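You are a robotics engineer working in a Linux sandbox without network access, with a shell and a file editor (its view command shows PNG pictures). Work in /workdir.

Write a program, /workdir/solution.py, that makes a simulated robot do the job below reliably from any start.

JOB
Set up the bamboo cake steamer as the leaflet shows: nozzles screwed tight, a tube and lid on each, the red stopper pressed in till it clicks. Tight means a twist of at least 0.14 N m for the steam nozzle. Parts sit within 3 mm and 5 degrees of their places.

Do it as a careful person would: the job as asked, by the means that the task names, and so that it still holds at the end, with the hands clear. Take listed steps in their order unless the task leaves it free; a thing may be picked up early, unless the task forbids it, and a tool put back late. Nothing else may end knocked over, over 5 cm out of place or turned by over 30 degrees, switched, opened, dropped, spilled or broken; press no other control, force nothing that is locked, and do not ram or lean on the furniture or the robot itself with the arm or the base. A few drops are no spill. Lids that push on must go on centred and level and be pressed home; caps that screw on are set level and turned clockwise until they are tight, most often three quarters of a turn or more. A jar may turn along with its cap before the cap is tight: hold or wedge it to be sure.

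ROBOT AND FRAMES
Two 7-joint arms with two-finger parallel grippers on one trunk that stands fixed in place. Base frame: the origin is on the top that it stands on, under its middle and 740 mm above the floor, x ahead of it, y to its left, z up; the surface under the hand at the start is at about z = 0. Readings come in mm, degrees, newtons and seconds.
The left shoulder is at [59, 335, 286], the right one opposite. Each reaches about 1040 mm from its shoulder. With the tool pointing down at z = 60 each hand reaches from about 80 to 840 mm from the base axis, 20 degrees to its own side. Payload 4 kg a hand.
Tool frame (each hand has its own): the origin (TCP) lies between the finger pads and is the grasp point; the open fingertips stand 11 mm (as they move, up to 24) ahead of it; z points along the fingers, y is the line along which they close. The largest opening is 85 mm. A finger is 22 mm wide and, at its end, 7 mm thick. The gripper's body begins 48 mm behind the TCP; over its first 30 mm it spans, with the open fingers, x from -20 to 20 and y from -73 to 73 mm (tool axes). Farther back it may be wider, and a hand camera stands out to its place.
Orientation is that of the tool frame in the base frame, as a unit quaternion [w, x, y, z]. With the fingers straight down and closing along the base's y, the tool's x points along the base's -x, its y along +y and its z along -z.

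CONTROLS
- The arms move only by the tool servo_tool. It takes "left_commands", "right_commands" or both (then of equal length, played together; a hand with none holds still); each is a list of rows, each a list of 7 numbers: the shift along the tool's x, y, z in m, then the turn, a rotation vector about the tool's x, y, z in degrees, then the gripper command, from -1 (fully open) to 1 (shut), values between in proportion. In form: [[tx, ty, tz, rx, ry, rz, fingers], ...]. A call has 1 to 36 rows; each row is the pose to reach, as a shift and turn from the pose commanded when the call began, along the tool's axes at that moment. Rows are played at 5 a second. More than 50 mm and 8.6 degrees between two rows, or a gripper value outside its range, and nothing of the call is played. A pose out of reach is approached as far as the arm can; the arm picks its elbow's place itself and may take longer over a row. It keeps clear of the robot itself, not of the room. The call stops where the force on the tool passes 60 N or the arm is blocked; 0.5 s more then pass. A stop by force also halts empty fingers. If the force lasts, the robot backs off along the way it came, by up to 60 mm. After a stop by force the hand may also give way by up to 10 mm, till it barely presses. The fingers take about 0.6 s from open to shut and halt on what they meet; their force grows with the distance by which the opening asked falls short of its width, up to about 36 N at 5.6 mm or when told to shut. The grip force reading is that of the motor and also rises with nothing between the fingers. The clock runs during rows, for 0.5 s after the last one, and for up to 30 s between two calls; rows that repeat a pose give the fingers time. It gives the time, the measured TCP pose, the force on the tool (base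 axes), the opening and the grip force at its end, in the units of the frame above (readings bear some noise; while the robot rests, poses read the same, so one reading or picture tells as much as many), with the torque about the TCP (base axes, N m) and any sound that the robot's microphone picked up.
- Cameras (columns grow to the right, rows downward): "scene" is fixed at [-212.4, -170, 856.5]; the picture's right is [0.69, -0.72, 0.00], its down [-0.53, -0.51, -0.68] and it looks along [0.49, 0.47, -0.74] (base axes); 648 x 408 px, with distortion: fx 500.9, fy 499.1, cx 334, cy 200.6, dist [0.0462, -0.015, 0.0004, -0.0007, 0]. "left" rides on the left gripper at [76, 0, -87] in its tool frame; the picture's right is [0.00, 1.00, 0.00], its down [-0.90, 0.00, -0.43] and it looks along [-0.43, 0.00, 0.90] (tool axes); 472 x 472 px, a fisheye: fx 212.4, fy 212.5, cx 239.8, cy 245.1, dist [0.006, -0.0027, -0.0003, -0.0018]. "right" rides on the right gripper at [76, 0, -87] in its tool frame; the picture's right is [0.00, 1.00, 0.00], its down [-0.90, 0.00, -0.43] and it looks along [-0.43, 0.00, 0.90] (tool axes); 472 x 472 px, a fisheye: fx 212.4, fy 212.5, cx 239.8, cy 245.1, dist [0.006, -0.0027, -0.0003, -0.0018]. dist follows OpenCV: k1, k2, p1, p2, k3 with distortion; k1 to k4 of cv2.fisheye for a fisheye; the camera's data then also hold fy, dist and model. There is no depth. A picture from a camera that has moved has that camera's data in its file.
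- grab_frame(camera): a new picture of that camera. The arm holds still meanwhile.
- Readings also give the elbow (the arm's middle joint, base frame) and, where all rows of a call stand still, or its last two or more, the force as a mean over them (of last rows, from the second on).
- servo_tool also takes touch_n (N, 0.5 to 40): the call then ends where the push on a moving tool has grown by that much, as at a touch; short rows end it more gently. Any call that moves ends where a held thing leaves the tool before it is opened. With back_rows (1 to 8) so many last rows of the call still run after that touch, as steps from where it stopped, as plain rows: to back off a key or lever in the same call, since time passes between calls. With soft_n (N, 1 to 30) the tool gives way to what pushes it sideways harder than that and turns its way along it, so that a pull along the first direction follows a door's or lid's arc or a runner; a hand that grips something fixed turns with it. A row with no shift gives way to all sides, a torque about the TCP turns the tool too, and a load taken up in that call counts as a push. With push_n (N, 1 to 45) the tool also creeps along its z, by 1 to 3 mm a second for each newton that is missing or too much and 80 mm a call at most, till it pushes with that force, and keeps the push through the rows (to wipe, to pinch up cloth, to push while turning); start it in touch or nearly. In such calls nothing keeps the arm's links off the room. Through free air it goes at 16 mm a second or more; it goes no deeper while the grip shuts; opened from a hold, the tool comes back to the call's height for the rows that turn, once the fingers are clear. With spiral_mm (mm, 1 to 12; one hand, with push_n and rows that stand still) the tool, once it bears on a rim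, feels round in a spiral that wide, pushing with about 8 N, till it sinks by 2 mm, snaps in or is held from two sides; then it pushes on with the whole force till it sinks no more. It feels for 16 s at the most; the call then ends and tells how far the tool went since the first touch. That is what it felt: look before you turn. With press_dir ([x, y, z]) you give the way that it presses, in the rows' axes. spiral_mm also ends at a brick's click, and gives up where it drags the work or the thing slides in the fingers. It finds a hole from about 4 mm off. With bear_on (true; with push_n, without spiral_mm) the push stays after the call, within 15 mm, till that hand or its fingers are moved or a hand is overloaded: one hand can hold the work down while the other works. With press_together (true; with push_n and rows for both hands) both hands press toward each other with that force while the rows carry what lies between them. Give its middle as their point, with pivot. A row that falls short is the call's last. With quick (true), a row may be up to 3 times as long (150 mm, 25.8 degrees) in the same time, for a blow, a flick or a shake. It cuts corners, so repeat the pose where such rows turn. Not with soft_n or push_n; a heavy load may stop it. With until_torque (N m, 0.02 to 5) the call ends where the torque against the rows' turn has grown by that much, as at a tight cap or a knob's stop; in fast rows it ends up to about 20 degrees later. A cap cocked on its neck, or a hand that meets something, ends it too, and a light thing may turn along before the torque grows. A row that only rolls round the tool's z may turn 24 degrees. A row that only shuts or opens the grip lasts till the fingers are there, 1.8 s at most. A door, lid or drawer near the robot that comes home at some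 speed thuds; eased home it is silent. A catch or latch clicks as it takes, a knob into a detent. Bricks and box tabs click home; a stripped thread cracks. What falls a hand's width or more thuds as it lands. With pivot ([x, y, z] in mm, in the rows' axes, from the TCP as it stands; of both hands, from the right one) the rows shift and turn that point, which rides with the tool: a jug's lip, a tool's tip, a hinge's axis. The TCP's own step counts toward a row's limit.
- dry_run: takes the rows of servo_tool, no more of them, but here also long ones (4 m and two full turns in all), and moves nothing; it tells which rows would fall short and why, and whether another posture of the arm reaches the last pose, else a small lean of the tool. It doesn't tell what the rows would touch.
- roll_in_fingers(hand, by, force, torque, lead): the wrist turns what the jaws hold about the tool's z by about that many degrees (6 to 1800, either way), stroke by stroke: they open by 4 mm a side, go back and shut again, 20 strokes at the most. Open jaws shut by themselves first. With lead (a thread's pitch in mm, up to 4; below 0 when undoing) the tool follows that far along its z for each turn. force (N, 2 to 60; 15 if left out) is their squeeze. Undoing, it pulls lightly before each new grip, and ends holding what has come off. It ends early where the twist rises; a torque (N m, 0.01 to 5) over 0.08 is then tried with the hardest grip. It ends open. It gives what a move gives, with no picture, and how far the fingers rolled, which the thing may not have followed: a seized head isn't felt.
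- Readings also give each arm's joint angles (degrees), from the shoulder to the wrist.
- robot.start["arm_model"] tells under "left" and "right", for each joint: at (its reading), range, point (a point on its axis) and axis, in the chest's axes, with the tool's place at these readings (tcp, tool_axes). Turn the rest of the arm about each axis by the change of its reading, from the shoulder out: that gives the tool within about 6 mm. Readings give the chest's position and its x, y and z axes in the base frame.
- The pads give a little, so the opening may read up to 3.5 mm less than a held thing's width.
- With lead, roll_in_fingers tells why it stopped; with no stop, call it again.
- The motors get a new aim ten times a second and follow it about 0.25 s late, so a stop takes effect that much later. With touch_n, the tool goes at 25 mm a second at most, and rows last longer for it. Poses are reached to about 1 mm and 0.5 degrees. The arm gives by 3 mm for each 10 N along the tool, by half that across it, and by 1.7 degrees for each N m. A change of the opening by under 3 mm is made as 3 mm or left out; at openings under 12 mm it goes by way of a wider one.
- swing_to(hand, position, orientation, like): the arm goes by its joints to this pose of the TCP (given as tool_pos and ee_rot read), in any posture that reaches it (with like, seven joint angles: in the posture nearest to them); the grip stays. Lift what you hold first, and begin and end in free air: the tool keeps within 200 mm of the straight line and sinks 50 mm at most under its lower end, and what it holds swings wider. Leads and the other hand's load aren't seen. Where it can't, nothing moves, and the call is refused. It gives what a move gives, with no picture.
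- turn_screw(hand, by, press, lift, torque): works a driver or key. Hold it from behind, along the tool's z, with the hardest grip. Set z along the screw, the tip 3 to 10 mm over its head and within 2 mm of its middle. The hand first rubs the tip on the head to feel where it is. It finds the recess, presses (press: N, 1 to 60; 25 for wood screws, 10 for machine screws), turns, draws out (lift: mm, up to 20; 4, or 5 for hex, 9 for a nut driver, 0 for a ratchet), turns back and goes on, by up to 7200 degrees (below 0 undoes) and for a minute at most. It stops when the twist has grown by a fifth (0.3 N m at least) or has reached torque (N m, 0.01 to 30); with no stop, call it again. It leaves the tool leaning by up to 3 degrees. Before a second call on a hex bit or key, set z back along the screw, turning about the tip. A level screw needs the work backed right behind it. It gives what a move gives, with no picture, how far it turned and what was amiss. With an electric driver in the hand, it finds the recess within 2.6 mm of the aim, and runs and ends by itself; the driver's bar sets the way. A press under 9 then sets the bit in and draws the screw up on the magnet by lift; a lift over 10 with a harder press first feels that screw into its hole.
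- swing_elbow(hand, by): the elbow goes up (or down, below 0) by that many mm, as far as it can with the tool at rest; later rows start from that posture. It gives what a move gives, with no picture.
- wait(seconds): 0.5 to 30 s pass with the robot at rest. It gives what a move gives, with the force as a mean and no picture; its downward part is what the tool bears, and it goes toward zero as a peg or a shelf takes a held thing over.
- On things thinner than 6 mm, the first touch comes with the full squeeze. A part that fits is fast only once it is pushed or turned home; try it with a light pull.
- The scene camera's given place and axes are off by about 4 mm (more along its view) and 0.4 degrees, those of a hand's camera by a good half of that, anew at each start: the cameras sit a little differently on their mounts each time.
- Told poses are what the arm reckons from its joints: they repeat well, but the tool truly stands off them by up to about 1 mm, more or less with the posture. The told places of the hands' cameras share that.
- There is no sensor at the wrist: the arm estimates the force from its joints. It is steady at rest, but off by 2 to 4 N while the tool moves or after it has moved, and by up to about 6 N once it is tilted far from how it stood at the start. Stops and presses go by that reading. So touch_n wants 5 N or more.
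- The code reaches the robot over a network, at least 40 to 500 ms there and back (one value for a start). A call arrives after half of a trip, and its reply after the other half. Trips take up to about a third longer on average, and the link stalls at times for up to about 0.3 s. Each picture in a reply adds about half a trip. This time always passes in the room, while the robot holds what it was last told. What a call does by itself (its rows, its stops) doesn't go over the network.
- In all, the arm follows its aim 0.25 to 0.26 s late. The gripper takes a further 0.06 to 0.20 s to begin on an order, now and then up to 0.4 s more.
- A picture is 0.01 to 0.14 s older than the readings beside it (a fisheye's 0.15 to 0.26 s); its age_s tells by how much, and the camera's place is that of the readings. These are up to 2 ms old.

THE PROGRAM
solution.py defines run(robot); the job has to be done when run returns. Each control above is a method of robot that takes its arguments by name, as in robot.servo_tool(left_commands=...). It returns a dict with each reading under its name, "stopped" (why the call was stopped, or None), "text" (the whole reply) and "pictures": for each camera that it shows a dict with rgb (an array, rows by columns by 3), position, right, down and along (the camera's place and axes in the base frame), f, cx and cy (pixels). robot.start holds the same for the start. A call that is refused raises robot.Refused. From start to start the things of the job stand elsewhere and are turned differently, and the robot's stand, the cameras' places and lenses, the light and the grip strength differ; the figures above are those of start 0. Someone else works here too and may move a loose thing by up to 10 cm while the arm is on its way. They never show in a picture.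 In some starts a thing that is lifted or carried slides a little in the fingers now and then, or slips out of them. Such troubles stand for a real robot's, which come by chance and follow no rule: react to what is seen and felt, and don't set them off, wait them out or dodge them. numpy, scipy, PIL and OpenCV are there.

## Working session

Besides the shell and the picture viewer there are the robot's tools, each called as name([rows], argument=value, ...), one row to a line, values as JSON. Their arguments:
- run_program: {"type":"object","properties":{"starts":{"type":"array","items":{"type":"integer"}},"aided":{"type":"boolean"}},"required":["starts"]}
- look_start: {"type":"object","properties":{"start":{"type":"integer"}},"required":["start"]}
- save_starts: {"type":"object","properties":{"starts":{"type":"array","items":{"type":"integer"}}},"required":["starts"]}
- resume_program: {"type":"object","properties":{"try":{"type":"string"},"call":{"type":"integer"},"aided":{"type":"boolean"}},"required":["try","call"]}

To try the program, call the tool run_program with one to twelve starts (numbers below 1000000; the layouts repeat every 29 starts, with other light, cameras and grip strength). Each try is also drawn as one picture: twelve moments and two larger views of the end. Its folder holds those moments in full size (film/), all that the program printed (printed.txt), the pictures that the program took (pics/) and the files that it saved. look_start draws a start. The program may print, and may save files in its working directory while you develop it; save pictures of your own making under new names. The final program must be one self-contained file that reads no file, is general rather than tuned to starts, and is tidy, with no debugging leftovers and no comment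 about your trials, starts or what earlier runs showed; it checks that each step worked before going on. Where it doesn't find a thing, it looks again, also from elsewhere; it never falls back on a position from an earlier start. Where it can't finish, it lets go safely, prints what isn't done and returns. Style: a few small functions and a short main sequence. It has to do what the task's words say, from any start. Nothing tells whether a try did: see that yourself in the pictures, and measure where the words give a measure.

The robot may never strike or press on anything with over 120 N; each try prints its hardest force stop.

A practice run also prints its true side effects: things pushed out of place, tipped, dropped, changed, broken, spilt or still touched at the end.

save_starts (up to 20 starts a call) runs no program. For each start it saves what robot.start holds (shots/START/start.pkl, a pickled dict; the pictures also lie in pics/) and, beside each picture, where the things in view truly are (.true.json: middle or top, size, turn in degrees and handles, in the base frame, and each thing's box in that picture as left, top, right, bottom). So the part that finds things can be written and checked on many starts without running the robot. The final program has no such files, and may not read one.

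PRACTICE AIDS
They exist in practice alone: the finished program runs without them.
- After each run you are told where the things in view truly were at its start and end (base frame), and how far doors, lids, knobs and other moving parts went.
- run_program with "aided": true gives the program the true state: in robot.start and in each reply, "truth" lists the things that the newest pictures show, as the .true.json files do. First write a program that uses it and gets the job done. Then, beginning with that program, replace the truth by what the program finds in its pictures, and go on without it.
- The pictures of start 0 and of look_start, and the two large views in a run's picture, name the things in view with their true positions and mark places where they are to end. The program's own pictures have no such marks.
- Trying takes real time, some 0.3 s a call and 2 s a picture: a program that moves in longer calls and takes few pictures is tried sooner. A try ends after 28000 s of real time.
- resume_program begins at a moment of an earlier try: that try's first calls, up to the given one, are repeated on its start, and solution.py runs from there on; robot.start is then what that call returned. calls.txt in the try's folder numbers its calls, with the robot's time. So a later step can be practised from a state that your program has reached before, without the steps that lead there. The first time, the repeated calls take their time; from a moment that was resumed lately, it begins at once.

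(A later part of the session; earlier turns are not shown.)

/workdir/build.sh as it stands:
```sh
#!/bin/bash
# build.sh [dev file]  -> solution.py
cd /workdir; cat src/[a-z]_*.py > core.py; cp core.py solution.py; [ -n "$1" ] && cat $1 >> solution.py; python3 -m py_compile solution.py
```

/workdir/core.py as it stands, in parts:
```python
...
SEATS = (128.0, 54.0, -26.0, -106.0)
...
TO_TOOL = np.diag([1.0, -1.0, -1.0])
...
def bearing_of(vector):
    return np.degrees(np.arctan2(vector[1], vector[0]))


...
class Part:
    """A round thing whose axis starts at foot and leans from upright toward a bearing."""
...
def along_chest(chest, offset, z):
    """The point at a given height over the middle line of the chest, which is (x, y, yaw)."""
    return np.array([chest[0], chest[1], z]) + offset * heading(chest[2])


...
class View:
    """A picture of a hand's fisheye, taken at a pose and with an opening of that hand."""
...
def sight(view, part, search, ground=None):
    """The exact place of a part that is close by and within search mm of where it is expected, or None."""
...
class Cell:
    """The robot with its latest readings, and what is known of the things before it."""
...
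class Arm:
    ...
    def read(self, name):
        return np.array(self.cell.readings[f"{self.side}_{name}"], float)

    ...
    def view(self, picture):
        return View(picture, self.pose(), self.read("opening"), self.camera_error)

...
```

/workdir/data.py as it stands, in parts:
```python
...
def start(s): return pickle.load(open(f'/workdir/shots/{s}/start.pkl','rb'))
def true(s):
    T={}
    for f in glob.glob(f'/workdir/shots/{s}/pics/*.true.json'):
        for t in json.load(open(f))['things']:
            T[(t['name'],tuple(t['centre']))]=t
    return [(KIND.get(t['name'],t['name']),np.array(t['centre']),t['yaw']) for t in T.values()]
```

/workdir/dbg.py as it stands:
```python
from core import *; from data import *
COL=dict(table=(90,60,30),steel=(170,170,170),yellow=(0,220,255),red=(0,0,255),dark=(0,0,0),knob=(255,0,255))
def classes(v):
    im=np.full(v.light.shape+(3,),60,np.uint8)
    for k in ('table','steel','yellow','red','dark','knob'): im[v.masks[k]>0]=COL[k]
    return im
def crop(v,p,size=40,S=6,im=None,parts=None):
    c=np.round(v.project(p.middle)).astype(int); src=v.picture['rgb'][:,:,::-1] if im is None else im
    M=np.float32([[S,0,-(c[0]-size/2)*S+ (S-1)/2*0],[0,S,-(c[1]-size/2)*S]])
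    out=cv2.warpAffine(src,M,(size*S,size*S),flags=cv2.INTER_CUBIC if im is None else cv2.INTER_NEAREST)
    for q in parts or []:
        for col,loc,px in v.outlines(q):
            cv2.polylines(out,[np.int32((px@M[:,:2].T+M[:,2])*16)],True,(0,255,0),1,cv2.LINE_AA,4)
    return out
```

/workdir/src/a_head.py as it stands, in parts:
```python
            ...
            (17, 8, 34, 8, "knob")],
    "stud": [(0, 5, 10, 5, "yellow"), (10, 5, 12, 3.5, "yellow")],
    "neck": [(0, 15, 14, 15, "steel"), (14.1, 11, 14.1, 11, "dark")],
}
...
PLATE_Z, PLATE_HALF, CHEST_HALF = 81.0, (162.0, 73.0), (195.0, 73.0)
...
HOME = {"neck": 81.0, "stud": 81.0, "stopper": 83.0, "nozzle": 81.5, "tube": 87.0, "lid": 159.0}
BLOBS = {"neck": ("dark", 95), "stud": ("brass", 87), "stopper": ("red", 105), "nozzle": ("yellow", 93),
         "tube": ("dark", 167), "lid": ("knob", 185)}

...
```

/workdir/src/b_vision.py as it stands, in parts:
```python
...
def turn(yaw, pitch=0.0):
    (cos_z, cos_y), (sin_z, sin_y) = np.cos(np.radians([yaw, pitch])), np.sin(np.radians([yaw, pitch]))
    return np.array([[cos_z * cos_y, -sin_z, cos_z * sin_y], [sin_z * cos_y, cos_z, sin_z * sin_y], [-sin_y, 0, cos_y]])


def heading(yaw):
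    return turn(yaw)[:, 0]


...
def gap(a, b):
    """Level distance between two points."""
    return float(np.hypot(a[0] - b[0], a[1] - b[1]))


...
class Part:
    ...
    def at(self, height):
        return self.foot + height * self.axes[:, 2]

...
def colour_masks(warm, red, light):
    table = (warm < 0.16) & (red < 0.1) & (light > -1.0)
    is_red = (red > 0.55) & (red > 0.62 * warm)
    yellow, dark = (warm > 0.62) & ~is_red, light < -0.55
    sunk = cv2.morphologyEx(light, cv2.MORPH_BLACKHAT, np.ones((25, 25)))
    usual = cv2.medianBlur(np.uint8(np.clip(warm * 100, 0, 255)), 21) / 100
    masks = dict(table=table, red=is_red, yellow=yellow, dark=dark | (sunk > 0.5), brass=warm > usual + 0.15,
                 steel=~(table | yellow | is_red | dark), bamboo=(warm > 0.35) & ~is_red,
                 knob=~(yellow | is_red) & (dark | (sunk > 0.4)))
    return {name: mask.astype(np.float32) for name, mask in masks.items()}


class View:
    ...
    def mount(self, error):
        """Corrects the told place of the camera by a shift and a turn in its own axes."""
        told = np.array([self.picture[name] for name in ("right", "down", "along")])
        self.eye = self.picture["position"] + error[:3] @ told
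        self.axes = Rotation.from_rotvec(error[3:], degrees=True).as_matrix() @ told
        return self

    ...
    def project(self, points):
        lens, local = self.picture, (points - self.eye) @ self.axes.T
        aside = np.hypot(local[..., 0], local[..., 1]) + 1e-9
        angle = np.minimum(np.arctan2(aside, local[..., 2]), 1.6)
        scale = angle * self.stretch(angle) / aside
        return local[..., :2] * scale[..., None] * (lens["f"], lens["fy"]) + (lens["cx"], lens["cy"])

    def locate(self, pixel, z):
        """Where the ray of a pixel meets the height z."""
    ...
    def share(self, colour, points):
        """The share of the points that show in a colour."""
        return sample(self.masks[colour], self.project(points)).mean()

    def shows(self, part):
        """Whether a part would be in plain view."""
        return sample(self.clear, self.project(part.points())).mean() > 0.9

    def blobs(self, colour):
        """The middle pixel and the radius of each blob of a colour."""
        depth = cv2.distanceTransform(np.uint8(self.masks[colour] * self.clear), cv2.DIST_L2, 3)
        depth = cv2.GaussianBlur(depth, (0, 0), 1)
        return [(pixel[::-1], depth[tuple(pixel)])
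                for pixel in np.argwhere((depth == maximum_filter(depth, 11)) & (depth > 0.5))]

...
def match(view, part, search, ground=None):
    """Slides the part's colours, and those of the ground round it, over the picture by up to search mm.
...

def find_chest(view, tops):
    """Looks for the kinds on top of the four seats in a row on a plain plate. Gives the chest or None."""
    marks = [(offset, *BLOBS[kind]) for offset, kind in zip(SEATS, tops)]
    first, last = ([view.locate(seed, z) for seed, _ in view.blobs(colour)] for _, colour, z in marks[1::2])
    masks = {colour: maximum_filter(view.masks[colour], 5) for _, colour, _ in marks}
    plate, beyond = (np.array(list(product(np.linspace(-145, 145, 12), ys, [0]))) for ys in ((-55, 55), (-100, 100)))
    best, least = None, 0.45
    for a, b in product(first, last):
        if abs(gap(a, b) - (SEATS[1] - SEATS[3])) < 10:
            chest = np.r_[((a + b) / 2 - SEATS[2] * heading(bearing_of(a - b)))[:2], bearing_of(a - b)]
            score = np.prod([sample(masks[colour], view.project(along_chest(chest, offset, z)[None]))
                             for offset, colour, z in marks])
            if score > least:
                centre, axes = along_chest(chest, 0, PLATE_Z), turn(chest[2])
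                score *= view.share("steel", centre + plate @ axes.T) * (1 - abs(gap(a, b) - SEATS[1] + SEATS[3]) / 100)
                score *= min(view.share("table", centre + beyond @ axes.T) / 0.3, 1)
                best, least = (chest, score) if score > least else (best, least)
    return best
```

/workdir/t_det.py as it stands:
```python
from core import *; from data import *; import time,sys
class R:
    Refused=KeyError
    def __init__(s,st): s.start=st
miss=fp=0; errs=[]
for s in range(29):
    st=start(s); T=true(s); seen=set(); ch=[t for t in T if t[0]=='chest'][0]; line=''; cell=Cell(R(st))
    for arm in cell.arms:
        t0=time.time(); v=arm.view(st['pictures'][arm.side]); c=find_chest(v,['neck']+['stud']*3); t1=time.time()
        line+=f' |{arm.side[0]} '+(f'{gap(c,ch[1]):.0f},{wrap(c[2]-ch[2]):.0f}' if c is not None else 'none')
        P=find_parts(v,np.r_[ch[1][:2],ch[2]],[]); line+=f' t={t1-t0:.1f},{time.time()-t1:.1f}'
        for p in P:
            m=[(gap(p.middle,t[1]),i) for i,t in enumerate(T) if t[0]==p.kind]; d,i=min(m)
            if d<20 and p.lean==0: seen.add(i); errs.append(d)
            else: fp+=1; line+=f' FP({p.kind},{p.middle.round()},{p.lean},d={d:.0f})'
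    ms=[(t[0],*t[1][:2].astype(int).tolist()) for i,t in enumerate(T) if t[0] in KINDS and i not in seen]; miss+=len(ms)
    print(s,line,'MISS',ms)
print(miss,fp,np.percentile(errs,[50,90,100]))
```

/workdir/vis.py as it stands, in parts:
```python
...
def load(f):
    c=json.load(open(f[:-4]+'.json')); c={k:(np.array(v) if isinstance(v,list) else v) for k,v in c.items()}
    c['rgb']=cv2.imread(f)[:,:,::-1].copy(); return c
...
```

```bash
cd /workdir; head -75 runs/010_start24/printed.txt | cut -c1-260
```

```text
    find_parts: [('lid', 483, 391), ('nozzle', 280, -24), ('tube', 189, 405), ('tube', 360, 432), ('nozzle', 355, 508), ('lid', 294, -108)] cpu 0.1
    find_parts: [('nozzle', 274, -28), ('nozzle', 227, 57), ('tube', 417, -203), ('lid', 283, -116), ('lid', 175, -121), ('stopper', 247, 203)] cpu 0.1
  #1 8.7 l swing_t  [363.4 542.2 299.9  35.1  -0.1] F[ 1.5 -0.2  0.1] Tz0.13 o85.3 J[-35  10   0  98   0  73   0]  
  #2 16.1 r swing_t  [ 362.8 -542.6  300.1  -35.2   -0.1] F[-0.1 -0.1  1.7] Tz-0.09 o85.3 J[-34   9   1  98   0  73   0]  
  #3 20.8 l servo_t left_=20 [401.2 306.2 241.5 -67.2  -0.4] F[0.5 1.  0.8] Tz-0.05 o85.3 J[-16  10 -23 109   4  61  59]  
  #4 25.1 l servo_t left_=18 [ 437.    97.5  174.8 -151.8   -0.1] F[-0.2  1.4  0.2] Tz-0.13 o85.3 J[  4  33 -42  97  25  60  97]  
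  #5 26.7 l swing_e by=100 [ 437.1   98.1  175.  -151.8   -0.1] F[-0.5  1.2  0.6] Tz0.09 o85.3 J[ 16  28 -22  98  12  56 109]  {'left hand out of reach, approached as far as the arm can': 'row 1'}
  #7 pic left
    find_parts: [('stopper', 255, 202), ('nozzle', 232, 63), ('lid', 289, -108)] cpu 0.1
    sight stud at [447.7 174.1  87. ] score 1.00 q 1.00 -> [-0.5  0.6  0. ] (0.0, 27) 
    sight stud at [434.4  95.2  87. ] score 1.00 q 1.00 -> [ 2.5 -0.6  0. ] (0.0, -17) 
    sight stud at [421.   16.3  87. ] score 0.13 q 0.41 -> None None 
  #8 31.9 l servo_t left_=14 [436.9  97.1 174.7 -71.7  -0.1] F[-0.1  1.1  0.1] Tz0.00 o85.3 J[29 26 -3 99  2 55 39]  
  #10 pic left
    find_parts: [('lid', 291, -110), ('nozzle', 234, 63), ('lid', 183, -113), ('nozzle', 278, -24)] cpu 0.2
    sight neck at [427.7  18.9  88. ] score 0.99 q 0.68 -> [0.1 2.1 0. ] (0.0, -21) 
    sight stud at [437.4  92.3  87. ] score 0.99 q 1.00 -> [-0.2  1.4  0. ] (0.0, -28) 
    sight stud at [447.9 171.6  87. ] score 1.00 q 1.00 -> [-0.  2.  0.] (0.0, 29) 
  #11 37.1 l servo_t left_=14 [436.6  96.8 175.4   8.4  -0.3] F[-0.5  0.7  0.8] Tz0.07 o85.3 J[ 44  26  18  99  -9  56 -32]  
  #13 pic left
    find_parts: [('nozzle', 234, 63), ('tube', 421, -192), ('tube', 363, 427)] cpu 0.2
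    sight neck at [427.7  18.9  88. ] score 0.99 q 0.76 -> [1.7 2.4 0. ] (0.0, 21) 
    sight stud at [437.4  92.3  87. ] score 0.80 q 0.89 -> [1.1 1.4 0. ] (0.0, 38) 
    sight stud at [447.9 171.6  87. ] score 0.97 q 0.99 -> [0.8 3.  0. ] (0.0, -37) 
    sight stud at [458.5 250.9  87. ] score 1.00 q 1.00 -> [0.9 4.1 0. ] (0.0, 30) 
  #14 42.4 l servo_t left_=14 [436.7  97.5 175.   88.5   0.3] F[ 0.9  1.6 -0.4] Tz-0.06 o85.3 J[  58   29   39  100  -21   58 -100]  
  #15 43.8 l swing_e by=100 [437.1  97.5 175.2  88.4   0.3] F[ 0.3  1.5 -0.6] Tz-0.01 o85.3 J[  52   27   29  100  -16   56 -105]  {'left hand out of reach, approached as far as the arm can': 'row 1'}
  #17 pic left
    find_parts: [('nozzle', 234, 62), ('stopper', 257, 201)] cpu 0.1
    sight neck at [427.7  18.9  88. ] score 0.77 q 0.73 -> [1.1 4.8 0. ] (0.0, 25) 
    sight stud at [437.4  92.3  87. ] score 0.96 q 0.99 -> [0.9 2.1 0. ] (0.0, 36) 
    sight stud at [447.9 171.6  87. ] score 0.95 q 1.00 -> [1.4 3.6 0. ] (0.0, 27) 
    sight stud at [458.5 250.9  87. ] score 1.00 q 1.00 -> [1.5 5.  0. ] (0.0, 19) 
    calibrate: left err [-1.97, -2.3, 0.66, 0.85, -0.38, -0.17] chest [445.  148.6 -97.6] cpu 1.2
  #18 50.2 l servo_t left_=20 [362.7 542.4 300.4  35.2  -0.1] F[-1.   1.8 -0.9] Tz-0.03 o85.3 J[-1 10 41 99 -7 74  8]  
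  #19 51.2 l swing_e by=100 [362.7 542.3 300.3  35.2  -0.1] F[-1.   1.8 -0.9] Tz-0.02 o85.3 J[-1 10 41 99 -7 74  8]  {'left hand out of reach, approached as far as the arm can': 'row 1'}
  #20 55.9 r servo_t right=20 [426.7  22.7 176.9 -76.1   0. ] F[0.3 0.5 2. ] Tz-0.07 o85.3 J[  35   35  -14   84    9   62 -127]  
  #22 pic right
    find_parts: [('nozzle', 278, -27), ('lid', 291, -115), ('nozzle', 232, 60), ('lid', 182, -120), ('stopper', 254, 203)] cpu 0.2
    sight stud at [435.6  98.7  87. ] score 1.00 q 1.00 -> [ 3.7 -5.6  0. ] (0.0, -31) 
    sight stud at [420.8  20.1  87. ] score 0.09 q 0.45 -> None None 
  #23 61.1 r servo_t right=14 [428.1  21.7 175.    3.7  -0.1] F[1.7 0.6 2.3] Tz-0.06 o85.3 J[ 23  39 -35  84  24  64 -59]  
  #24 62.7 r swing_e by=100 [428.   21.8 175.    3.7  -0.1] F[ 1.7 -0.3  2.2] Tz-0.07 o85.3 J[ 34  35 -15  85  10  62 -48]  {'right hand out of reach, approached as far as the arm can': 'row 1'}
  #26 pic right
    find_parts: [('nozzle', 230, 66), ('tube', 421, -196), ('nozzle', 274, -24)] cpu 0.1
    sight neck at [464. 250.  88.] score 0.18 q 0.33 -> None None 
    sight stud at [450.3 177.3  87. ] score 0.99 q 0.97 -> [-0.9  2.8  0. ] (0.0, -36) 
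    sight stud at [435.6  98.7  87. ] score 0.95 q 1.00 -> [ 3.  -0.9  0. ] (0.0, -38) 
    sight stud at [420.8  20.1  87. ] score 0.72 q 0.62 -> [-0.2  2.5  0. ] (0.0, 3) 
  #27 68.0 r servo_t right=14 [428.   21.8 175.1  83.7  -0.2] F[ 0.9 -0.1  2.3] Tz-0.20 o85.3 J[ 24  38 -34  84  23  64  22]  
  #28 69.6 r swing_e by=100 [427.9  22.  175.   83.7  -0.2] F[-0.3 -0.2  1.3] Tz-0.21 o85.3 J[ 35  35 -14  85   9  61  33]  {'right hand out of reach, approached as far as the arm can': 'row 1'}
  #30 pic right
    find_parts: [('nozzle', 226, 65), ('nozzle', 273, -24), ('stopper', 249, 205)] cpu 0.1
    sight stud at [450.3 177.3  87. ] score 1.00 q 1.00 -> [-4.2  2.3  0. ] (0.0, -16) 
    sight stud at [435.6  98.7  87. ] score 0.97 q 1.00 -> [-0.2 -1.6  0. ] (0.0, 26) 
    sight stud at [420.8  20.1  87. ] score 0.65 q 0.65 -> [-1.1 -0.2  0. ] (0.0, 0) 
  #31 74.9 r servo_t right=14 [ 428.4   21.7  175.3 -196.4   -0. ] F[0.  0.8 1.4] Tz-0.16 o85.3 J[ 23  39 -35  84  23  65 102]  
  #32 76.6 r swing_e by=100 [ 428.    21.6  174.9 -196.4   -0.1] F[ 0.2 -0.5  2.2] Tz-0.10 o85.3 J[ 37  34 -10  85   7  62 115]  {'right hand out of reach, approached as far as the arm can': 'row 1'}
  #34 pic right
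    find_parts: [('tube', 416, -201), ('stopper', 249, 200), ('lid', 284, -115), ('nozzle', 225, 61)] cpu 0.1
    sight neck at [423.8  22.3  88. ] score 0.98 q 0.50 -> [-0.2 -3.2  0. ] (0.0, -16) 
    sight stud at [433.6  95.6  87. ] score 1.00 q 1.00 -> [ 0.6 -2.5  0. ] (0.0, -17) 
    sight stud at [444.3 174.9  87. ] score 1.00 q 1.00 -> [ 0.1 -0.1  0. ] (0.0, -26) 
    sight stud at [454.9 254.2  87. ] score 1.00 q 0.99 -> [0.3 3.1 0. ] (0.0, -17) 
    calibrate: right err [127.22, 1.28, -104.12, -3.86, 20.99, 31.62] chest [375.9 185.2 -67.4] cpu 1.5
== stopper seat 0 clock 77.8 real 49
    choose: stopper [249.4 200.3  14.5] lean 0.0 right held lean -10 pose [247.4 199.7  37.6 195.   10. ] cpu 0.3
  #35 82.3 r servo_t right=11 [ 247.   199.5  117.4 -164.8    9.8] F[0.2 0.2 2.6] Tz-0.17 o54.1 J[ 69  42 -11  84  21  52 106]  
  #37 pic right
    find_parts: [] cpu 0.1
    sight stopper at [249.4 200.3  14.5] score 1.00 q 0.48 -> [ 6.2 -2.1  0. ] (0.0, 0) true [257.0, 201.0, 15.0] tilt 0 z [0.0, 29.0]
  #38 88.2 r servo_t right=3 touch=9 [ 253.8  197.3   36.8 -164.8   10.2] F[0.6 1.6 2.8] Tz-0.21 o54.1 J[ 69  49  -9  88  24  42 102]  
  #39 89.4 r servo_t right=1 [ 253.5  197.6   37.2 -164.9   10.2] F[0.4 0.5 2.2] Tz-0.23 o31.7 J[ 69  49  -9  88  24  42 102]  
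  #40 92.5 r servo_t right=11 [ 463.2   45.6  153.5 -209.8    9.9] F[0.5 0.4 1.3] Tz-0.21 o31.7 J[48 39  0 81 12 59 96]  
  #42 pic right
```

```bash
cd /workdir; ./build.sh; cat >> dbg.py <<'EOF'
from vis import load
CAM=np.array([[0,1,0],[-.904,0,-.427],[-.427,0,.904]])
def view_of(f,opening=85,err=np.zeros(6)):
    p=load(f); A=np.array([p[k] for k in('right','down','along')]); R=A.T@CAM; H=R@TO_TOOL
    pose=np.r_[p['position']-R@[76,0,-87],bearing_of(H[:,1])-90,bearing_of((H[2,2],-H[2,0]))]
    return View(p,pose,opening,np.array(err,float))
def grid(ims,cols):
    ims=ims+[ims[0]*0]*(-len(ims)%cols)
    return np.vstack([np.hstack(ims[i:i+cols]) for i in range(0,len(ims),cols)])
EOF
ls runs/010_start24/pics | head -30 | tr '\n' ' '; cat > t4.py <<'EOF'
from dbg import *; import glob
chest=np.array([445,148,-97.6]); ims=[]
F=sorted(glob.glob('runs/010_start24/pics/*.png'))[3:11]
for f in F:
    v=view_of(f)
    for s,k in enumerate(['neck','stud']):
        p=Part(k,along_chest(chest,SEATS[s],81)); q=sight(v,p,20) or p
        n=50 if k=='neck' else 30
        ims.append(cv2.resize(crop(v,q,n,parts=[q]),(230,230),interpolation=cv2.INTER_AREA))
        if k=='neck': ims.append(cv2.resize(crop(v,q,n),(230,230),interpolation=cv2.INTER_AREA))
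cv2.imwrite('pics/t.png',grid(ims,6))
EOF
python3 t4.py
```

```text
000_left.json 000_left.png 000_right.json 000_right.png 000_scene.json 000_scene.png 010_left.json 010_left.png 014_left.json 014_left.png 018_left.json 018_left.png 023_left.json 023_left.png 030_right.json 030_right.png 035_right.json 035_right.png 040_right.json 040_right.png 045_right.json 045_right.png 049_right.json 049_right.png 056_right.json 056_right.png 059_right.json 059_right.png 066_right.json 066_right.png 
```

View /workdir/pics/t.png

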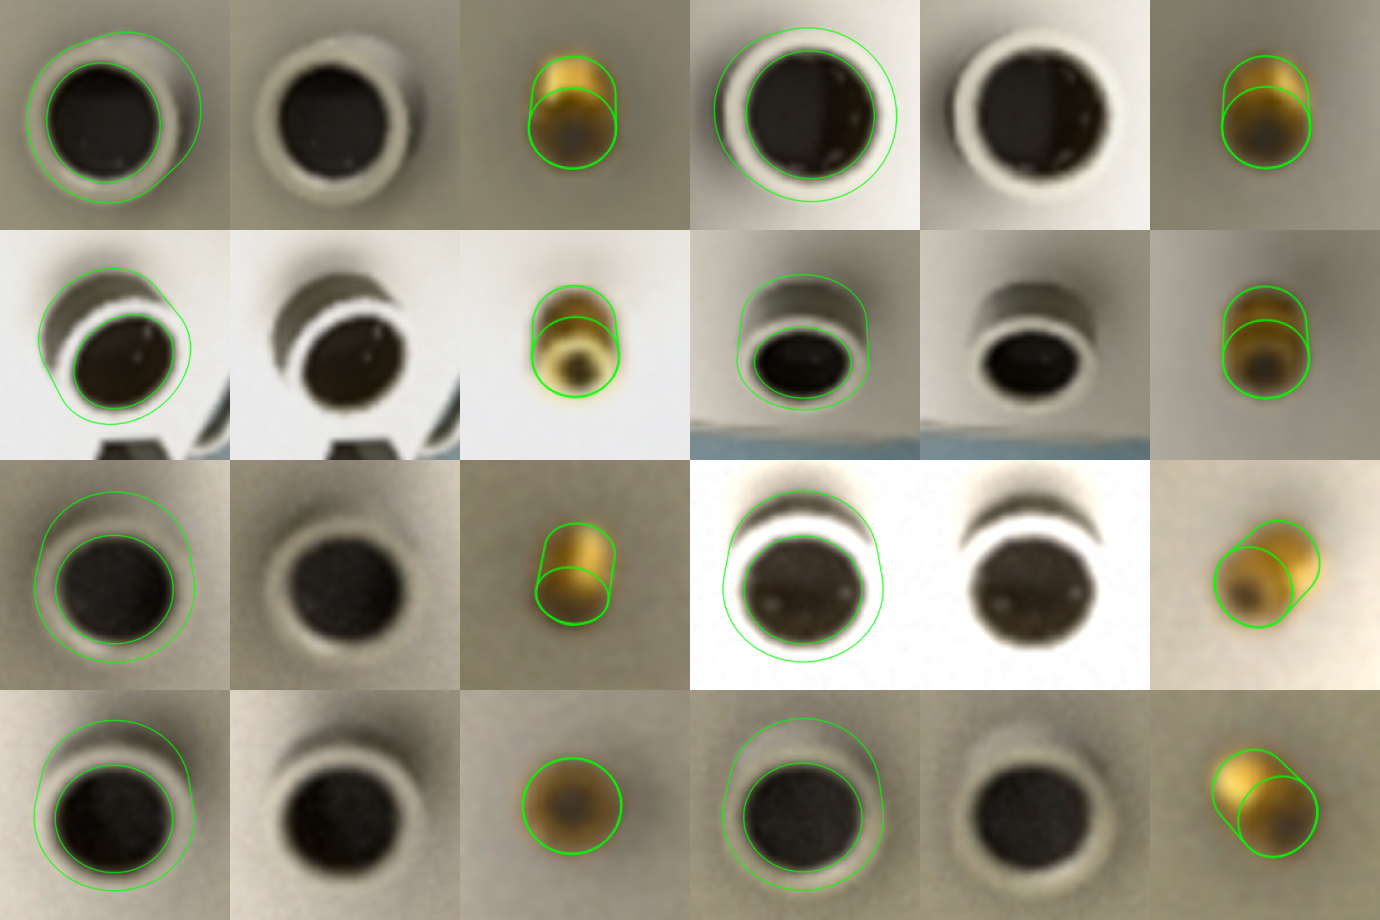

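```bash
cd /workdir; python3 - <<'EOF'
s=open('src/a_head.py').read()
s=s.replace('''    "stud": [(0, 5, 10, 5, "yellow"), (10, 5, 12, 3.5, "yellow")],
    "neck": [(0, 15, 14, 15, "steel"), (14.1, 11, 14.1, 11, "dark")],''','''    "stud": [(0, 5, 10, 5, "brass"), (10, 5, 12, 3.5, "brass")],
    "neck": [(14, 11, 14, 11, "dark")],''')
s=s.replace('''BLOBS = {"neck": ("dark", 95), "stud": ("brass", 87), "stopper": ("red", 105), "nozzle": ("yellow", 93),
         "tube": ("dark", 167), "lid": ("knob", 185)}''','''BLOBS = {"stud": ("brass", 87), "nozzle": ("yellow", 93), "tube": ("dark", 167), "lid": ("knob", 185)}''')
open('src/a_head.py','w').write(s)
s=open('src/b_vision.py').read()
s=s.replace("0, 255)), 21) / 100","0, 255)), 41) / 100")
a=s.index('def find_chest(')
s=s[:a]+'''def find_chest(view, tops):
    """Looks for the kinds on top of the four seats in a row on a plain plate. Gives the chest or None."""
    first, last = ([view.locate(seed, z) for seed, _ in view.blobs(colour)] for colour, z in map(BLOBS.get, tops[1::2]))
    plate, beyond = (np.array(list(product(np.linspace(-145, 145, 12), ys, [0]))) for ys in ((-55, 55), (-100, 100)))
    best, least = None, 0.4
    for a, b in product(first, last):
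        if abs(gap(a, b) - (SEATS[1] - SEATS[3])) < 8:
            chest = np.r_[((a + b) / 2 - SEATS[2] * heading(bearing_of(a - b)))[:2], bearing_of(a - b)]
            centre, axes = along_chest(chest, 0, PLATE_Z), turn(chest[2])
            score = min(view.share("steel", centre + plate @ axes.T) / 0.7, 1)
            score *= min(view.share("table", centre + beyond @ axes.T) / 0.25, 1)
            for offset, kind in zip(SEATS, tops):
                if score > least:
                    score *= match(view, Part(kind, along_chest(chest, offset, HOME[kind])), 6)[0]
            best, least = (chest, score) if score > least else (best, least)
    return best

'''
open('src/b_vision.py','w').write(s)
EOF
./build.sh; python3 t_det.py | cut -c1-60; cat > t5.py <<'EOF'
from dbg import *; import glob
np.set_printoptions(precision=2,suppress=True,linewidth=200)
sets=[(sorted(glob.glob('runs/010_start24/pics/*.png'))[3:7],(445,148,-97.6),0),(sorted(glob.glob('runs/010_start24/pics/*.png'))[7:11],(445,148,-97.6),0),
      (sorted(glob.glob('runs/003_start0/pics/*_left.png'))[1:12],(375,280,-96),1)]
marks=[]
for g,(F,chest,ci) in enumerate(sets):
  for f in F:
    v=view_of(f); c=find_chest(v,['neck']+['stud']*3); print(f,v.pose,c)
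    for s,k in enumerate(['neck']+['stud']*3):
        p=Part(k,along_chest(chest,SEATS[s],81))
        if v.shows(p):
            q=sight(v,p,20)
            if q: marks.append((v,g,ci,s,v.project(q.at(14 if s==0 else 6))))
def res(x,free=1):
    out=[]
    for v,g,ci,s,px in marks:
        chest=np.array([(445,148,-97.6),(375,280,-96)][ci])+x[3*ci:3*ci+3]
        off=SEATS[s]+[x[24],x[25],0,-x[26]][s]; z=(95+x[27] if s==0 else 87+x[28])
        out.append(v.mount(x[6+6*g:12+6*g]).project(along_chest(chest,off,z))-px)
    return np.r_[np.concatenate(out),x[6:24]/np.tile([8,8,8,1,1,1],3),x[24:]/(30 if free else .01)]
for free in (0,1):
    o=least_squares(res,np.zeros(29),loss='soft_l1',f_scale=.3,args=(free,)); x=o.x
    print(len(marks),x[:6],x[6:12],x[12:18],x[18:24],x[24:],np.percentile(abs(o.fun[:2*len(marks)]),[50,90,100]))
EOF
python3 t5.py
```

```text
0  |l 5,0 t=0.1,0.1 |r 4,-1 t=0.1,0.1 MISS []
1  |l 7,0 t=0.1,0.2 |r none t=0.0,0.1 MISS [('tube', 178, 38
2  |l 7,-1 t=0.1,0.1 |r 3,-0 t=0.0,0.1 MISS [('nozzle', 99, 
3  |l 7,0 t=0.1,0.2 |r 6,0 t=0.0,0.2 MISS []
4  |l 3,-0 t=0.1,0.2 |r 3,-0 t=0.1,0.2 MISS []
5  |l 1,1 t=0.1,0.1 |r 4,0 t=0.1,0.1 MISS []
6  |l 3,-0 t=0.1,0.1 |r 5,-1 t=0.0,0.1 MISS [('tube', 201, 3
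7  |l 56,-180 t=0.1,0.1 |r 3,0 t=0.1,0.1 MISS []
8  |l 2,0 t=0.1,0.2 |r 2,0 t=0.1,0.1 MISS [('tube', 113, -8)
9  |l 1,1 t=0.1,0.1 |r 5,1 t=0.1,0.2 MISS [('lid', 186, 111)
10  |l 58,180 t=0.1,0.2 |r 4,-0 t=0.1,0.1 MISS [('lid', 130,
11  |l 4,0 t=0.1,0.1 |r 6,-0 t=0.0,0.1 MISS [('tube', 233, 2
12  |l 4,0 t=0.1,0.1 |r 10,0 t=0.1,0.1 MISS []
13  |l 4,0 t=0.1,0.2 |r 55,179 t=0.1,0.1 MISS [('nozzle', 67
14  |l 8,-0 t=0.1,0.1 |r 2,0 t=0.0,0.1 MISS []
15  |l 6,-0 t=0.0,0.1 |r 7,-0 t=0.0,0.1 MISS [('tube', 180, 
16  |l 3,-0 t=0.1,0.1 |r 4,0 t=0.0,0.1 MISS [('tube', 127, 2
17  |l 4,-0 t=0.1,0.2 |r 3,0 t=0.1,0.1 MISS [('tube', 437, 4
18  |l 5,0 t=0.1,0.2 |r none t=0.1,0.1 MISS [('lid', 328, -3
19  |l 5,0 t=0.1,0.3 |r 3,-1 t=0.0,0.1 MISS [('nozzle', 119,
20  |l 9,-1 t=0.1,0.1 |r 9,-0 t=0.1,0.1 MISS []
21  |l 2,0 t=0.1,0.1 |r 7,0 t=0.0,0.1 MISS [('tube', 355, 31
22  |l 2,-0 t=0.0,0.1 |r 7,-1 t=0.1,0.1 MISS [('tube', 125, 
23  |l 53,-180 t=0.1,0.2 |r 6,0 t=0.1,0.1 MISS []
24  |l 6,1 t=0.1,0.1 |r 4,0 t=0.0,0.1 MISS []
25  |l 2,0 t=0.1,0.1 |r 5,-2 t=0.0,0.1 MISS []
26  |l 63,-180 t=0.1,0.1 |r 4,-0 t=0.0,0.1 MISS [('lid', 200
27  |l 3,0 t=0.1,0.1 |r 2,0 t=0.1,0.1 MISS [('tube', 236, 33
28  |l 7,0 t=0.1,0.2 |r 3,-0 t=0.1,0.1 MISS [('tube', 140, 1
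33 0 [ 3.57400743  7.44250903 15.12815752]
runs/010_start24/pics/010_left.png [ 437.04   99.51  174.92 -151.67   -0.  ] None
runs/010_start24/pics/014_left.png [436.03  98.78 174.67 -71.8    0.19] [444.9  147.14 -97.78]
runs/010_start24/pics/018_left.png [435.76  97.41 175.9    8.31  -0.01] [445.4  148.13 -97.41]
runs/010_start24/pics/023_left.png [436.35  97.89 175.39  88.38   0.5 ] [445.76 149.64 -97.74]
runs/010_start24/pics/030_right.png [426.3   23.23 176.98 -76.13   0.27] None
runs/010_start24/pics/035_right.png [427.22  21.91 175.01   3.66   0.23] [446.73 153.69 -97.04]
runs/010_start24/pics/040_right.png [427.79  21.43 174.97  83.62   0.04] [437.21 124.    80.48]
runs/010_start24/pics/045_right.png [ 428.62   21.59  174.47 -196.41    0.04] [440.82 149.12 -97.65]
runs/003_start0/pics/004_left.png [ 522.03  234.72  265.42 -194.8    15.11] [373.68 276.22 -97.21]
runs/003_start0/pics/006_left.png [ 672.43  330.76  225.87 -194.86   15.25] None
runs/003_start0/pics/008_left.png [ 647.27  242.05  225.87 -194.92   15.67] None
runs/003_start0/pics/010_left.png [ 627.5   164.18  225.13 -195.02   15.05] None
runs/003_start0/pics/013_left.png [ 604.6    79.04  227.08 -195.06   15.14] None
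runs/003_start0/pics/016_left.png [ 532.29   97.87  180.67 -195.05   15.13] [680.03 -85.04  37.3 ]
runs/003_start0/pics/019_left.png [ 566.51  224.28  181.37 -194.95   15.37] None
runs/003_start0/pics/021_left.png [ 599.05  348.97  179.6  -195.08   15.33] None
runs/003_start0/pics/025_left.png [ 351.32  290.47  193.48 -185.72    0.27] [369.96 278.79 -96.25]
runs/003_start0/pics/027_left.png [ 360.93  190.29  153.22 -186.14    0.15] [369.56 275.94 -95.54]
runs/003_start0/pics/029_left.png [ 360.62  321.94  153.71 -185.77    0.14] [369.92 279.48 -95.53]
43 [ 0.34 -0.09 -0.58 -1.88 -5.07 -0.46] [-1.29 -0.32  1.83  0.24 -0.16 -0.71] [ 1.42  1.11  4.49  0.23 -0.1  -0.78] [-2.12  3.58  0.02 -0.34  0.35 -0.3 ] [-0.  0.  0. -0.  0.] [0.26 1.25 2.23]
43 [ 0.48  1.7  -0.47  1.79 -0.17 -0.29] [-0.44 -0.38 -1.34  0.15  0.1  -0.47] [ 1.96  1.01  3.24  0.15 -0.   -0.67] [ 0.17  4.9   0.48 -0.04 -0.2  -0.38] [ 2.6   2.15  2.17 -2.83 -0.69] [0.15 0.39 0.82]
```

```bash
cd /workdir; python3 - <<'EOF'
import json,glob,collections
S=collections.defaultdict(collections.Counter)
for f in glob.glob('shots/*/pics/*.true.json'):
    for t in json.load(open(f))['things']: S[t['name']][tuple(t['size'])+tuple(t['foot_top_z'])]+=1
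for k,v in S.items(): print(k,dict(v))
EOF
grep -h "true" runs/00[789]_start24/printed.txt | sort | uniq -c | sort -rn | head -20 | cut -c1-200
cat > t6.py <<'EOF'
from dbg import *
class R:
    Refused=KeyError
    def __init__(s,st): s.start=st
ims=[]
for s,h in((7,0),(10,0),(13,1),(18,1),(23,0),(26,0)):
    st=start(s); T=true(s); ch=[t for t in T if t[0]=='chest'][0]; cell=Cell(R(st)); arm=cell.arms[h]; v=arm.view(st['pictures'][arm.side]); chest=np.r_[ch[1][:2],ch[2]]
    print(s,[round(float(match(v,Part(k,along_chest(chest,o,81)),10)[0]),2) for o,k in zip(SEATS,['neck']+['stud']*3)],[round(float(match(v,Part(k,along_chest(chest,o,81)),10)[0]),2) for o,k in zip(SEATS[::-1],['neck']+['stud']*3)])
    p=Part('stud',along_chest(chest,0,81)); im=np.uint8(np.dstack([v.masks['dark'],v.masks['brass'],v.masks['yellow']])*255)
    ims+=[cv2.resize(crop(v,p,220,S=2),(340,340)),cv2.resize(crop(v,p,220,S=2,im=im),(340,340))]
cv2.imwrite('pics/t.png',grid(ims,4))
EOF
python3 t6.py
```

```text
steam chest {(389.0, 146.0, 95.0, 0.0, 95.0): 87}
bamboo tube {(42.0, 42.0, 80.0, 0.0, 80.0): 261}
tube lid {(45.0, 45.0, 34.0, 0.0, 34.0): 261}
steam nozzle {(43.0, 41.0, 27.0, 0.0, 27.0): 261}
filler stopper {(32.0, 32.0, 29.0, 0.0, 29.0): 87}
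leaflet {(420.0, 193.0, 265.0, 0.0, 265.0): 84}
grated palm sugar jar {(80.0, 80.0, 110.0, 0.0, 110.0): 33}
kopitiam cup {(106.0, 78.0, 66.0, 0.0, 66.0): 15}
coarse rice flour box {(110.0, 60.0, 160.0, 0.0, 160.0): 3}
      7    true [438.0, 93.0, 95.0] -132.0 0 [81.0, 108.0]
      2    true {'name': 'steam nozzle', 'centre': [438.0, 93.0, 95.0], 'size': [43.0, 41.0, 27.0], 'yaw': -38.0, 'tilt': 0, 'foot_top_z': [82.0, 109.0]}
      2    true {'name': 'filler stopper', 'centre': [428.0, 20.0, 98.0], 'size': [32.0, 32.0, 29.0], 'yaw': -81.0, 'tilt': 0, 'foot_top_z': [83.0, 112.0]}
      1    true {'name': 'steam nozzle', 'centre': [438.0, 93.0, 99.0], 'size': [43.0, 41.0, 27.0], 'yaw': -132.0, 'tilt': 0, 'foot_top_z': [86.0, 113.0]}
      1    true {'name': 'steam nozzle', 'centre': [438.0, 93.0, 99.0], 'size': [43.0, 41.0, 27.0], 'yaw': -131.0, 'tilt': 0, 'foot_top_z': [86.0, 113.0]}
      1    true {'name': 'filler stopper', 'centre': [428.0, 19.0, 99.0], 'size': [32.0, 32.0, 29.0], 'yaw': -82.0, 'tilt': 1, 'foot_top_z': [84.0, 114.0]}
      1    true [438.0, 93.0, 99.0] -132.0 0 [86.0, 113.0]
      1    true [438.0, 93.0, 98.0] -58.0 0 [85.0, 112.0]
      1    true [438.0, 93.0, 97.0] 6.0 0 [83.0, 110.0]
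      1    true [438.0, 93.0, 96.0] 72.0 0 [82.0, 109.0]
      1    true [438.0, 93.0, 95.0] -87.0 0 [82.0, 109.0]
      1    true [438.0, 93.0, 95.0] -8.0 0 [82.0, 109.0]
      1    true [438.0, 93.0, 95.0] -68.0 0 [82.0, 109.0]
      1    true [438.0, 93.0, 95.0] -48.0 0 [82.0, 109.0]
      1    true [438.0, 93.0, 95.0] -28.0 0 [82.0, 109.0]
      1    true [438.0, 93.0, 95.0] -129.0 0 [81.0, 108.0]
      1    true [438.0, 93.0, 95.0] -125.0 0 [81.0, 108.0]
      1    true [438.0, 93.0, 95.0] -107.0 0 [81.0, 108.0]
7 [0.86, 1.0, 0.99, 0.97] [0.15, 0.99, 1.0, 0.47]
10 [0.98, 1.0, 1.0, 0.98] [0.24, 1.0, 1.0, 0.0]
13 [0.98, 1.0, 1.0, 1.0] [0.22, 1.0, 1.0, 0.0]
18 [0.55, 0.98, 1.0, 1.0] [0.03, 1.0, 0.98, 0.0]
23 [0.9, 0.99, 0.99, 0.94] [0.19, 0.99, 0.99, 0.83]
26 [1.0, 1.0, 0.89, 0.99] [0.14, 0.89, 1.0, 0.27]
```

View /workdir/pics/t.png

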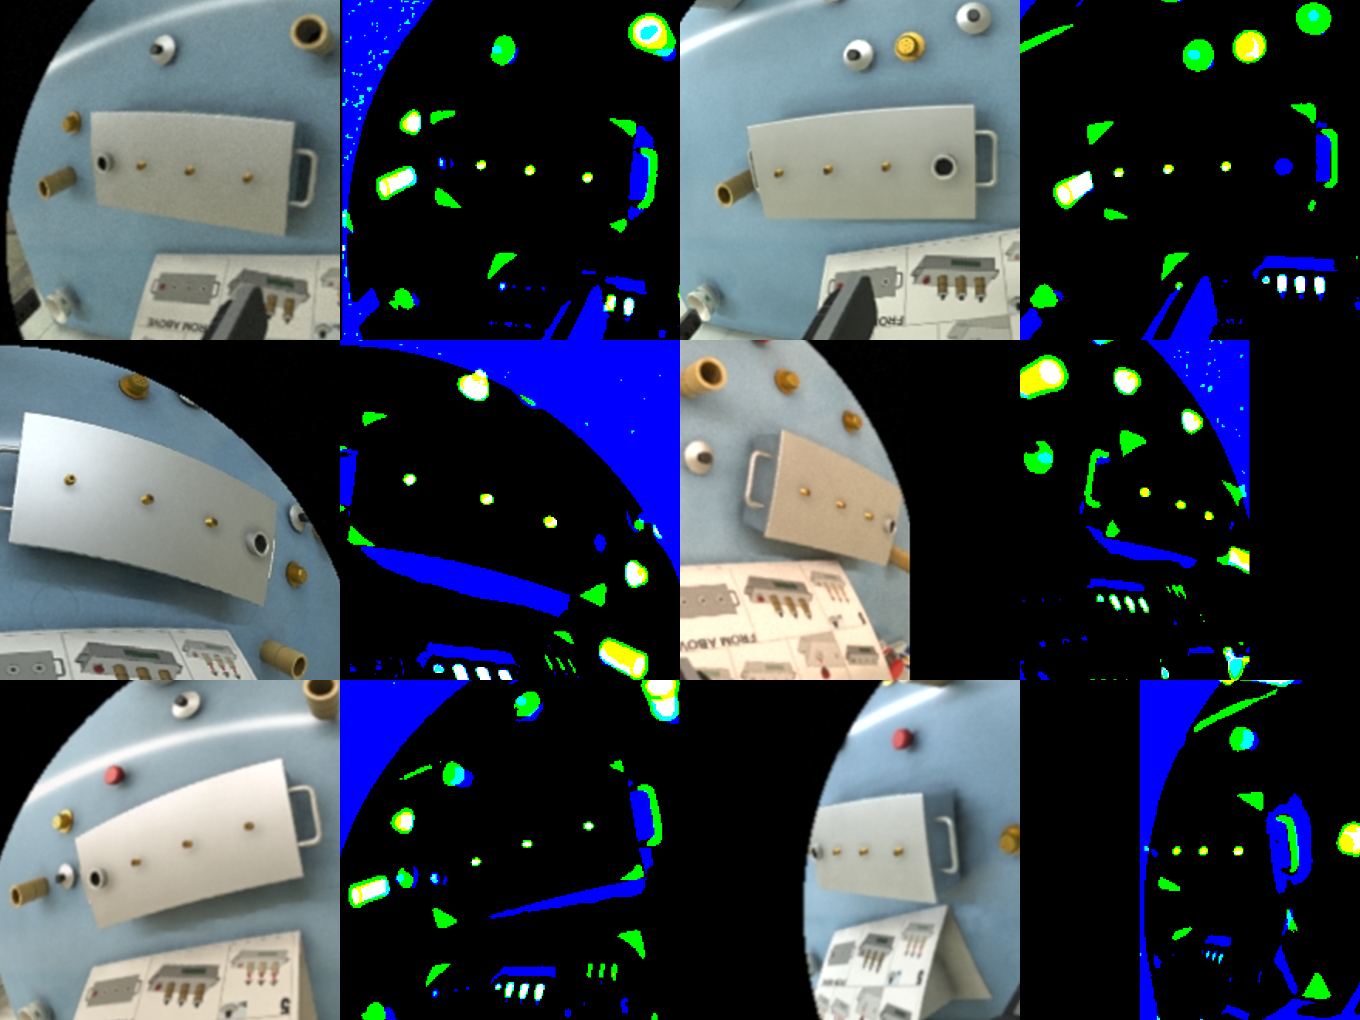

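```bash
cd /workdir; python3 - <<'EOF'
s=open('src/b_vision.py').read()
s=s.replace('''score = min(view.share("steel", centre + plate @ axes.T) / 0.7, 1)''','''score = view.share("steel", centre + plate @ axes.T) ** 2 * (view.share("steel", centre + end @ axes.T) > 0.5)''')
s=s.replace('''    plate, beyond = (np.array(list(product(np.linspace(-145, 145, 12), ys, [0]))) for ys in ((-55, 55), (-100, 100)))
''','''    length = np.linspace(-145, 145, 12)
    plate, beyond, end = (np.array(list(product(xs, ys, [0])))
                          for xs, ys in ((length, (-55, 55)), (length, (-100, 100)), ((128, 140), (-55, -40, 40, 55))))
''')
open('src/b_vision.py','w').write(s)
EOF
./build.sh; python3 t_det.py | cut -c1-42 | paste - - -; cat > t7.py <<'EOF'
from dbg import *
np.set_printoptions(precision=2,suppress=True,linewidth=200)
class R:
    Refused=KeyError
    def __init__(s,st): s.start=st
D=[];A=[]
for s in range(29):
    st=start(s); T=true(s); ch=[t for t in T if t[0]=='chest'][0]; cell=Cell(R(st)); chest=np.r_[ch[1][:2],ch[2]]
    for arm in cell.arms:
        v=arm.view(st['pictures'][arm.side]); P=[Part(k,along_chest(chest,o,81)) for o,k in zip(SEATS,['neck']+['stud']*3)]
        if all(v.shows(p) for p in P) and gap(v.eye,chest)<220:
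            Q=[sight(v,p,12) for p in P]
            if all(Q): D.append([(q.foot-along_chest(chest,0,0))@heading(chest[2]) for q in Q])
D=np.array(D); print(len(D),D.mean(0),np.diff(D).mean(0),np.diff(D).std(0))
EOF
python3 t7.py
```

```text
0  |l 5,0 t=0.1,0.2 |r 4,-1 t=0.1,0.1 MISS	1  |l 7,0 t=0.1,0.2 |r none t=0.0,0.1 MISS	2  |l 7,-1 t=0.0,0.1 |r 3,-0 t=0.0,0.1 MIS
3  |l 7,0 t=0.1,0.2 |r 6,0 t=0.1,0.2 MISS 	4  |l 3,-0 t=0.1,0.2 |r 3,-0 t=0.0,0.2 MIS	5  |l 1,1 t=0.1,0.1 |r 4,0 t=0.0,0.1 MISS 
6  |l 3,-0 t=0.1,0.1 |r 5,-1 t=0.0,0.1 MIS	7  |l 4,0 t=0.1,0.1 |r 3,0 t=0.0,0.1 MISS 	8  |l 2,0 t=0.1,0.2 |r 2,0 t=0.0,0.1 MISS 
9  |l 1,1 t=0.1,0.1 |r 5,1 t=0.1,0.2 MISS 	10  |l 6,-0 t=0.1,0.2 |r 4,-0 t=0.1,0.1 MI	11  |l 4,0 t=0.1,0.1 |r 6,-0 t=0.0,0.1 MIS
12  |l 4,0 t=0.1,0.1 |r 10,0 t=0.1,0.1 MIS	13  |l 4,0 t=0.1,0.3 |r 5,-1 t=0.1,0.1 MIS	14  |l 8,-0 t=0.0,0.2 |r 2,0 t=0.0,0.1 MIS
15  |l 6,-0 t=0.1,0.1 |r 7,-0 t=0.0,0.1 MI	16  |l 3,-0 t=0.1,0.1 |r 4,0 t=0.0,0.1 MIS	17  |l 4,-0 t=0.1,0.2 |r 3,0 t=0.1,0.1 MIS
18  |l 5,0 t=0.1,0.2 |r none t=0.0,0.1 MIS	19  |l 5,0 t=0.1,0.3 |r 3,-1 t=0.0,0.1 MIS	20  |l 9,-1 t=0.1,0.1 |r 9,-0 t=0.0,0.1 MI
21  |l 2,0 t=0.1,0.1 |r 7,0 t=0.0,0.1 MISS	22  |l 2,-0 t=0.1,0.1 |r 7,-1 t=0.0,0.1 MI	23  |l 1,0 t=0.1,0.2 |r 6,0 t=0.1,0.1 MISS
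24  |l 6,1 t=0.1,0.1 |r 4,0 t=0.0,0.1 MISS	25  |l 2,0 t=0.0,0.1 |r 5,-2 t=0.0,0.1 MIS	26  |l 12,0 t=0.0,0.1 |r 4,-0 t=0.0,0.1 MI
27  |l 3,0 t=0.0,0.1 |r 2,0 t=0.0,0.1 MISS	28  |l 7,0 t=0.1,0.2 |r 3,-0 t=0.0,0.1 MIS	33 0 [ 3.57400743  7.44250903 15.12815752]
31 [ 126.15   52.6   -29.28 -111.01] [-73.55 -81.88 -81.73] [0.84 0.86 0.73]
```

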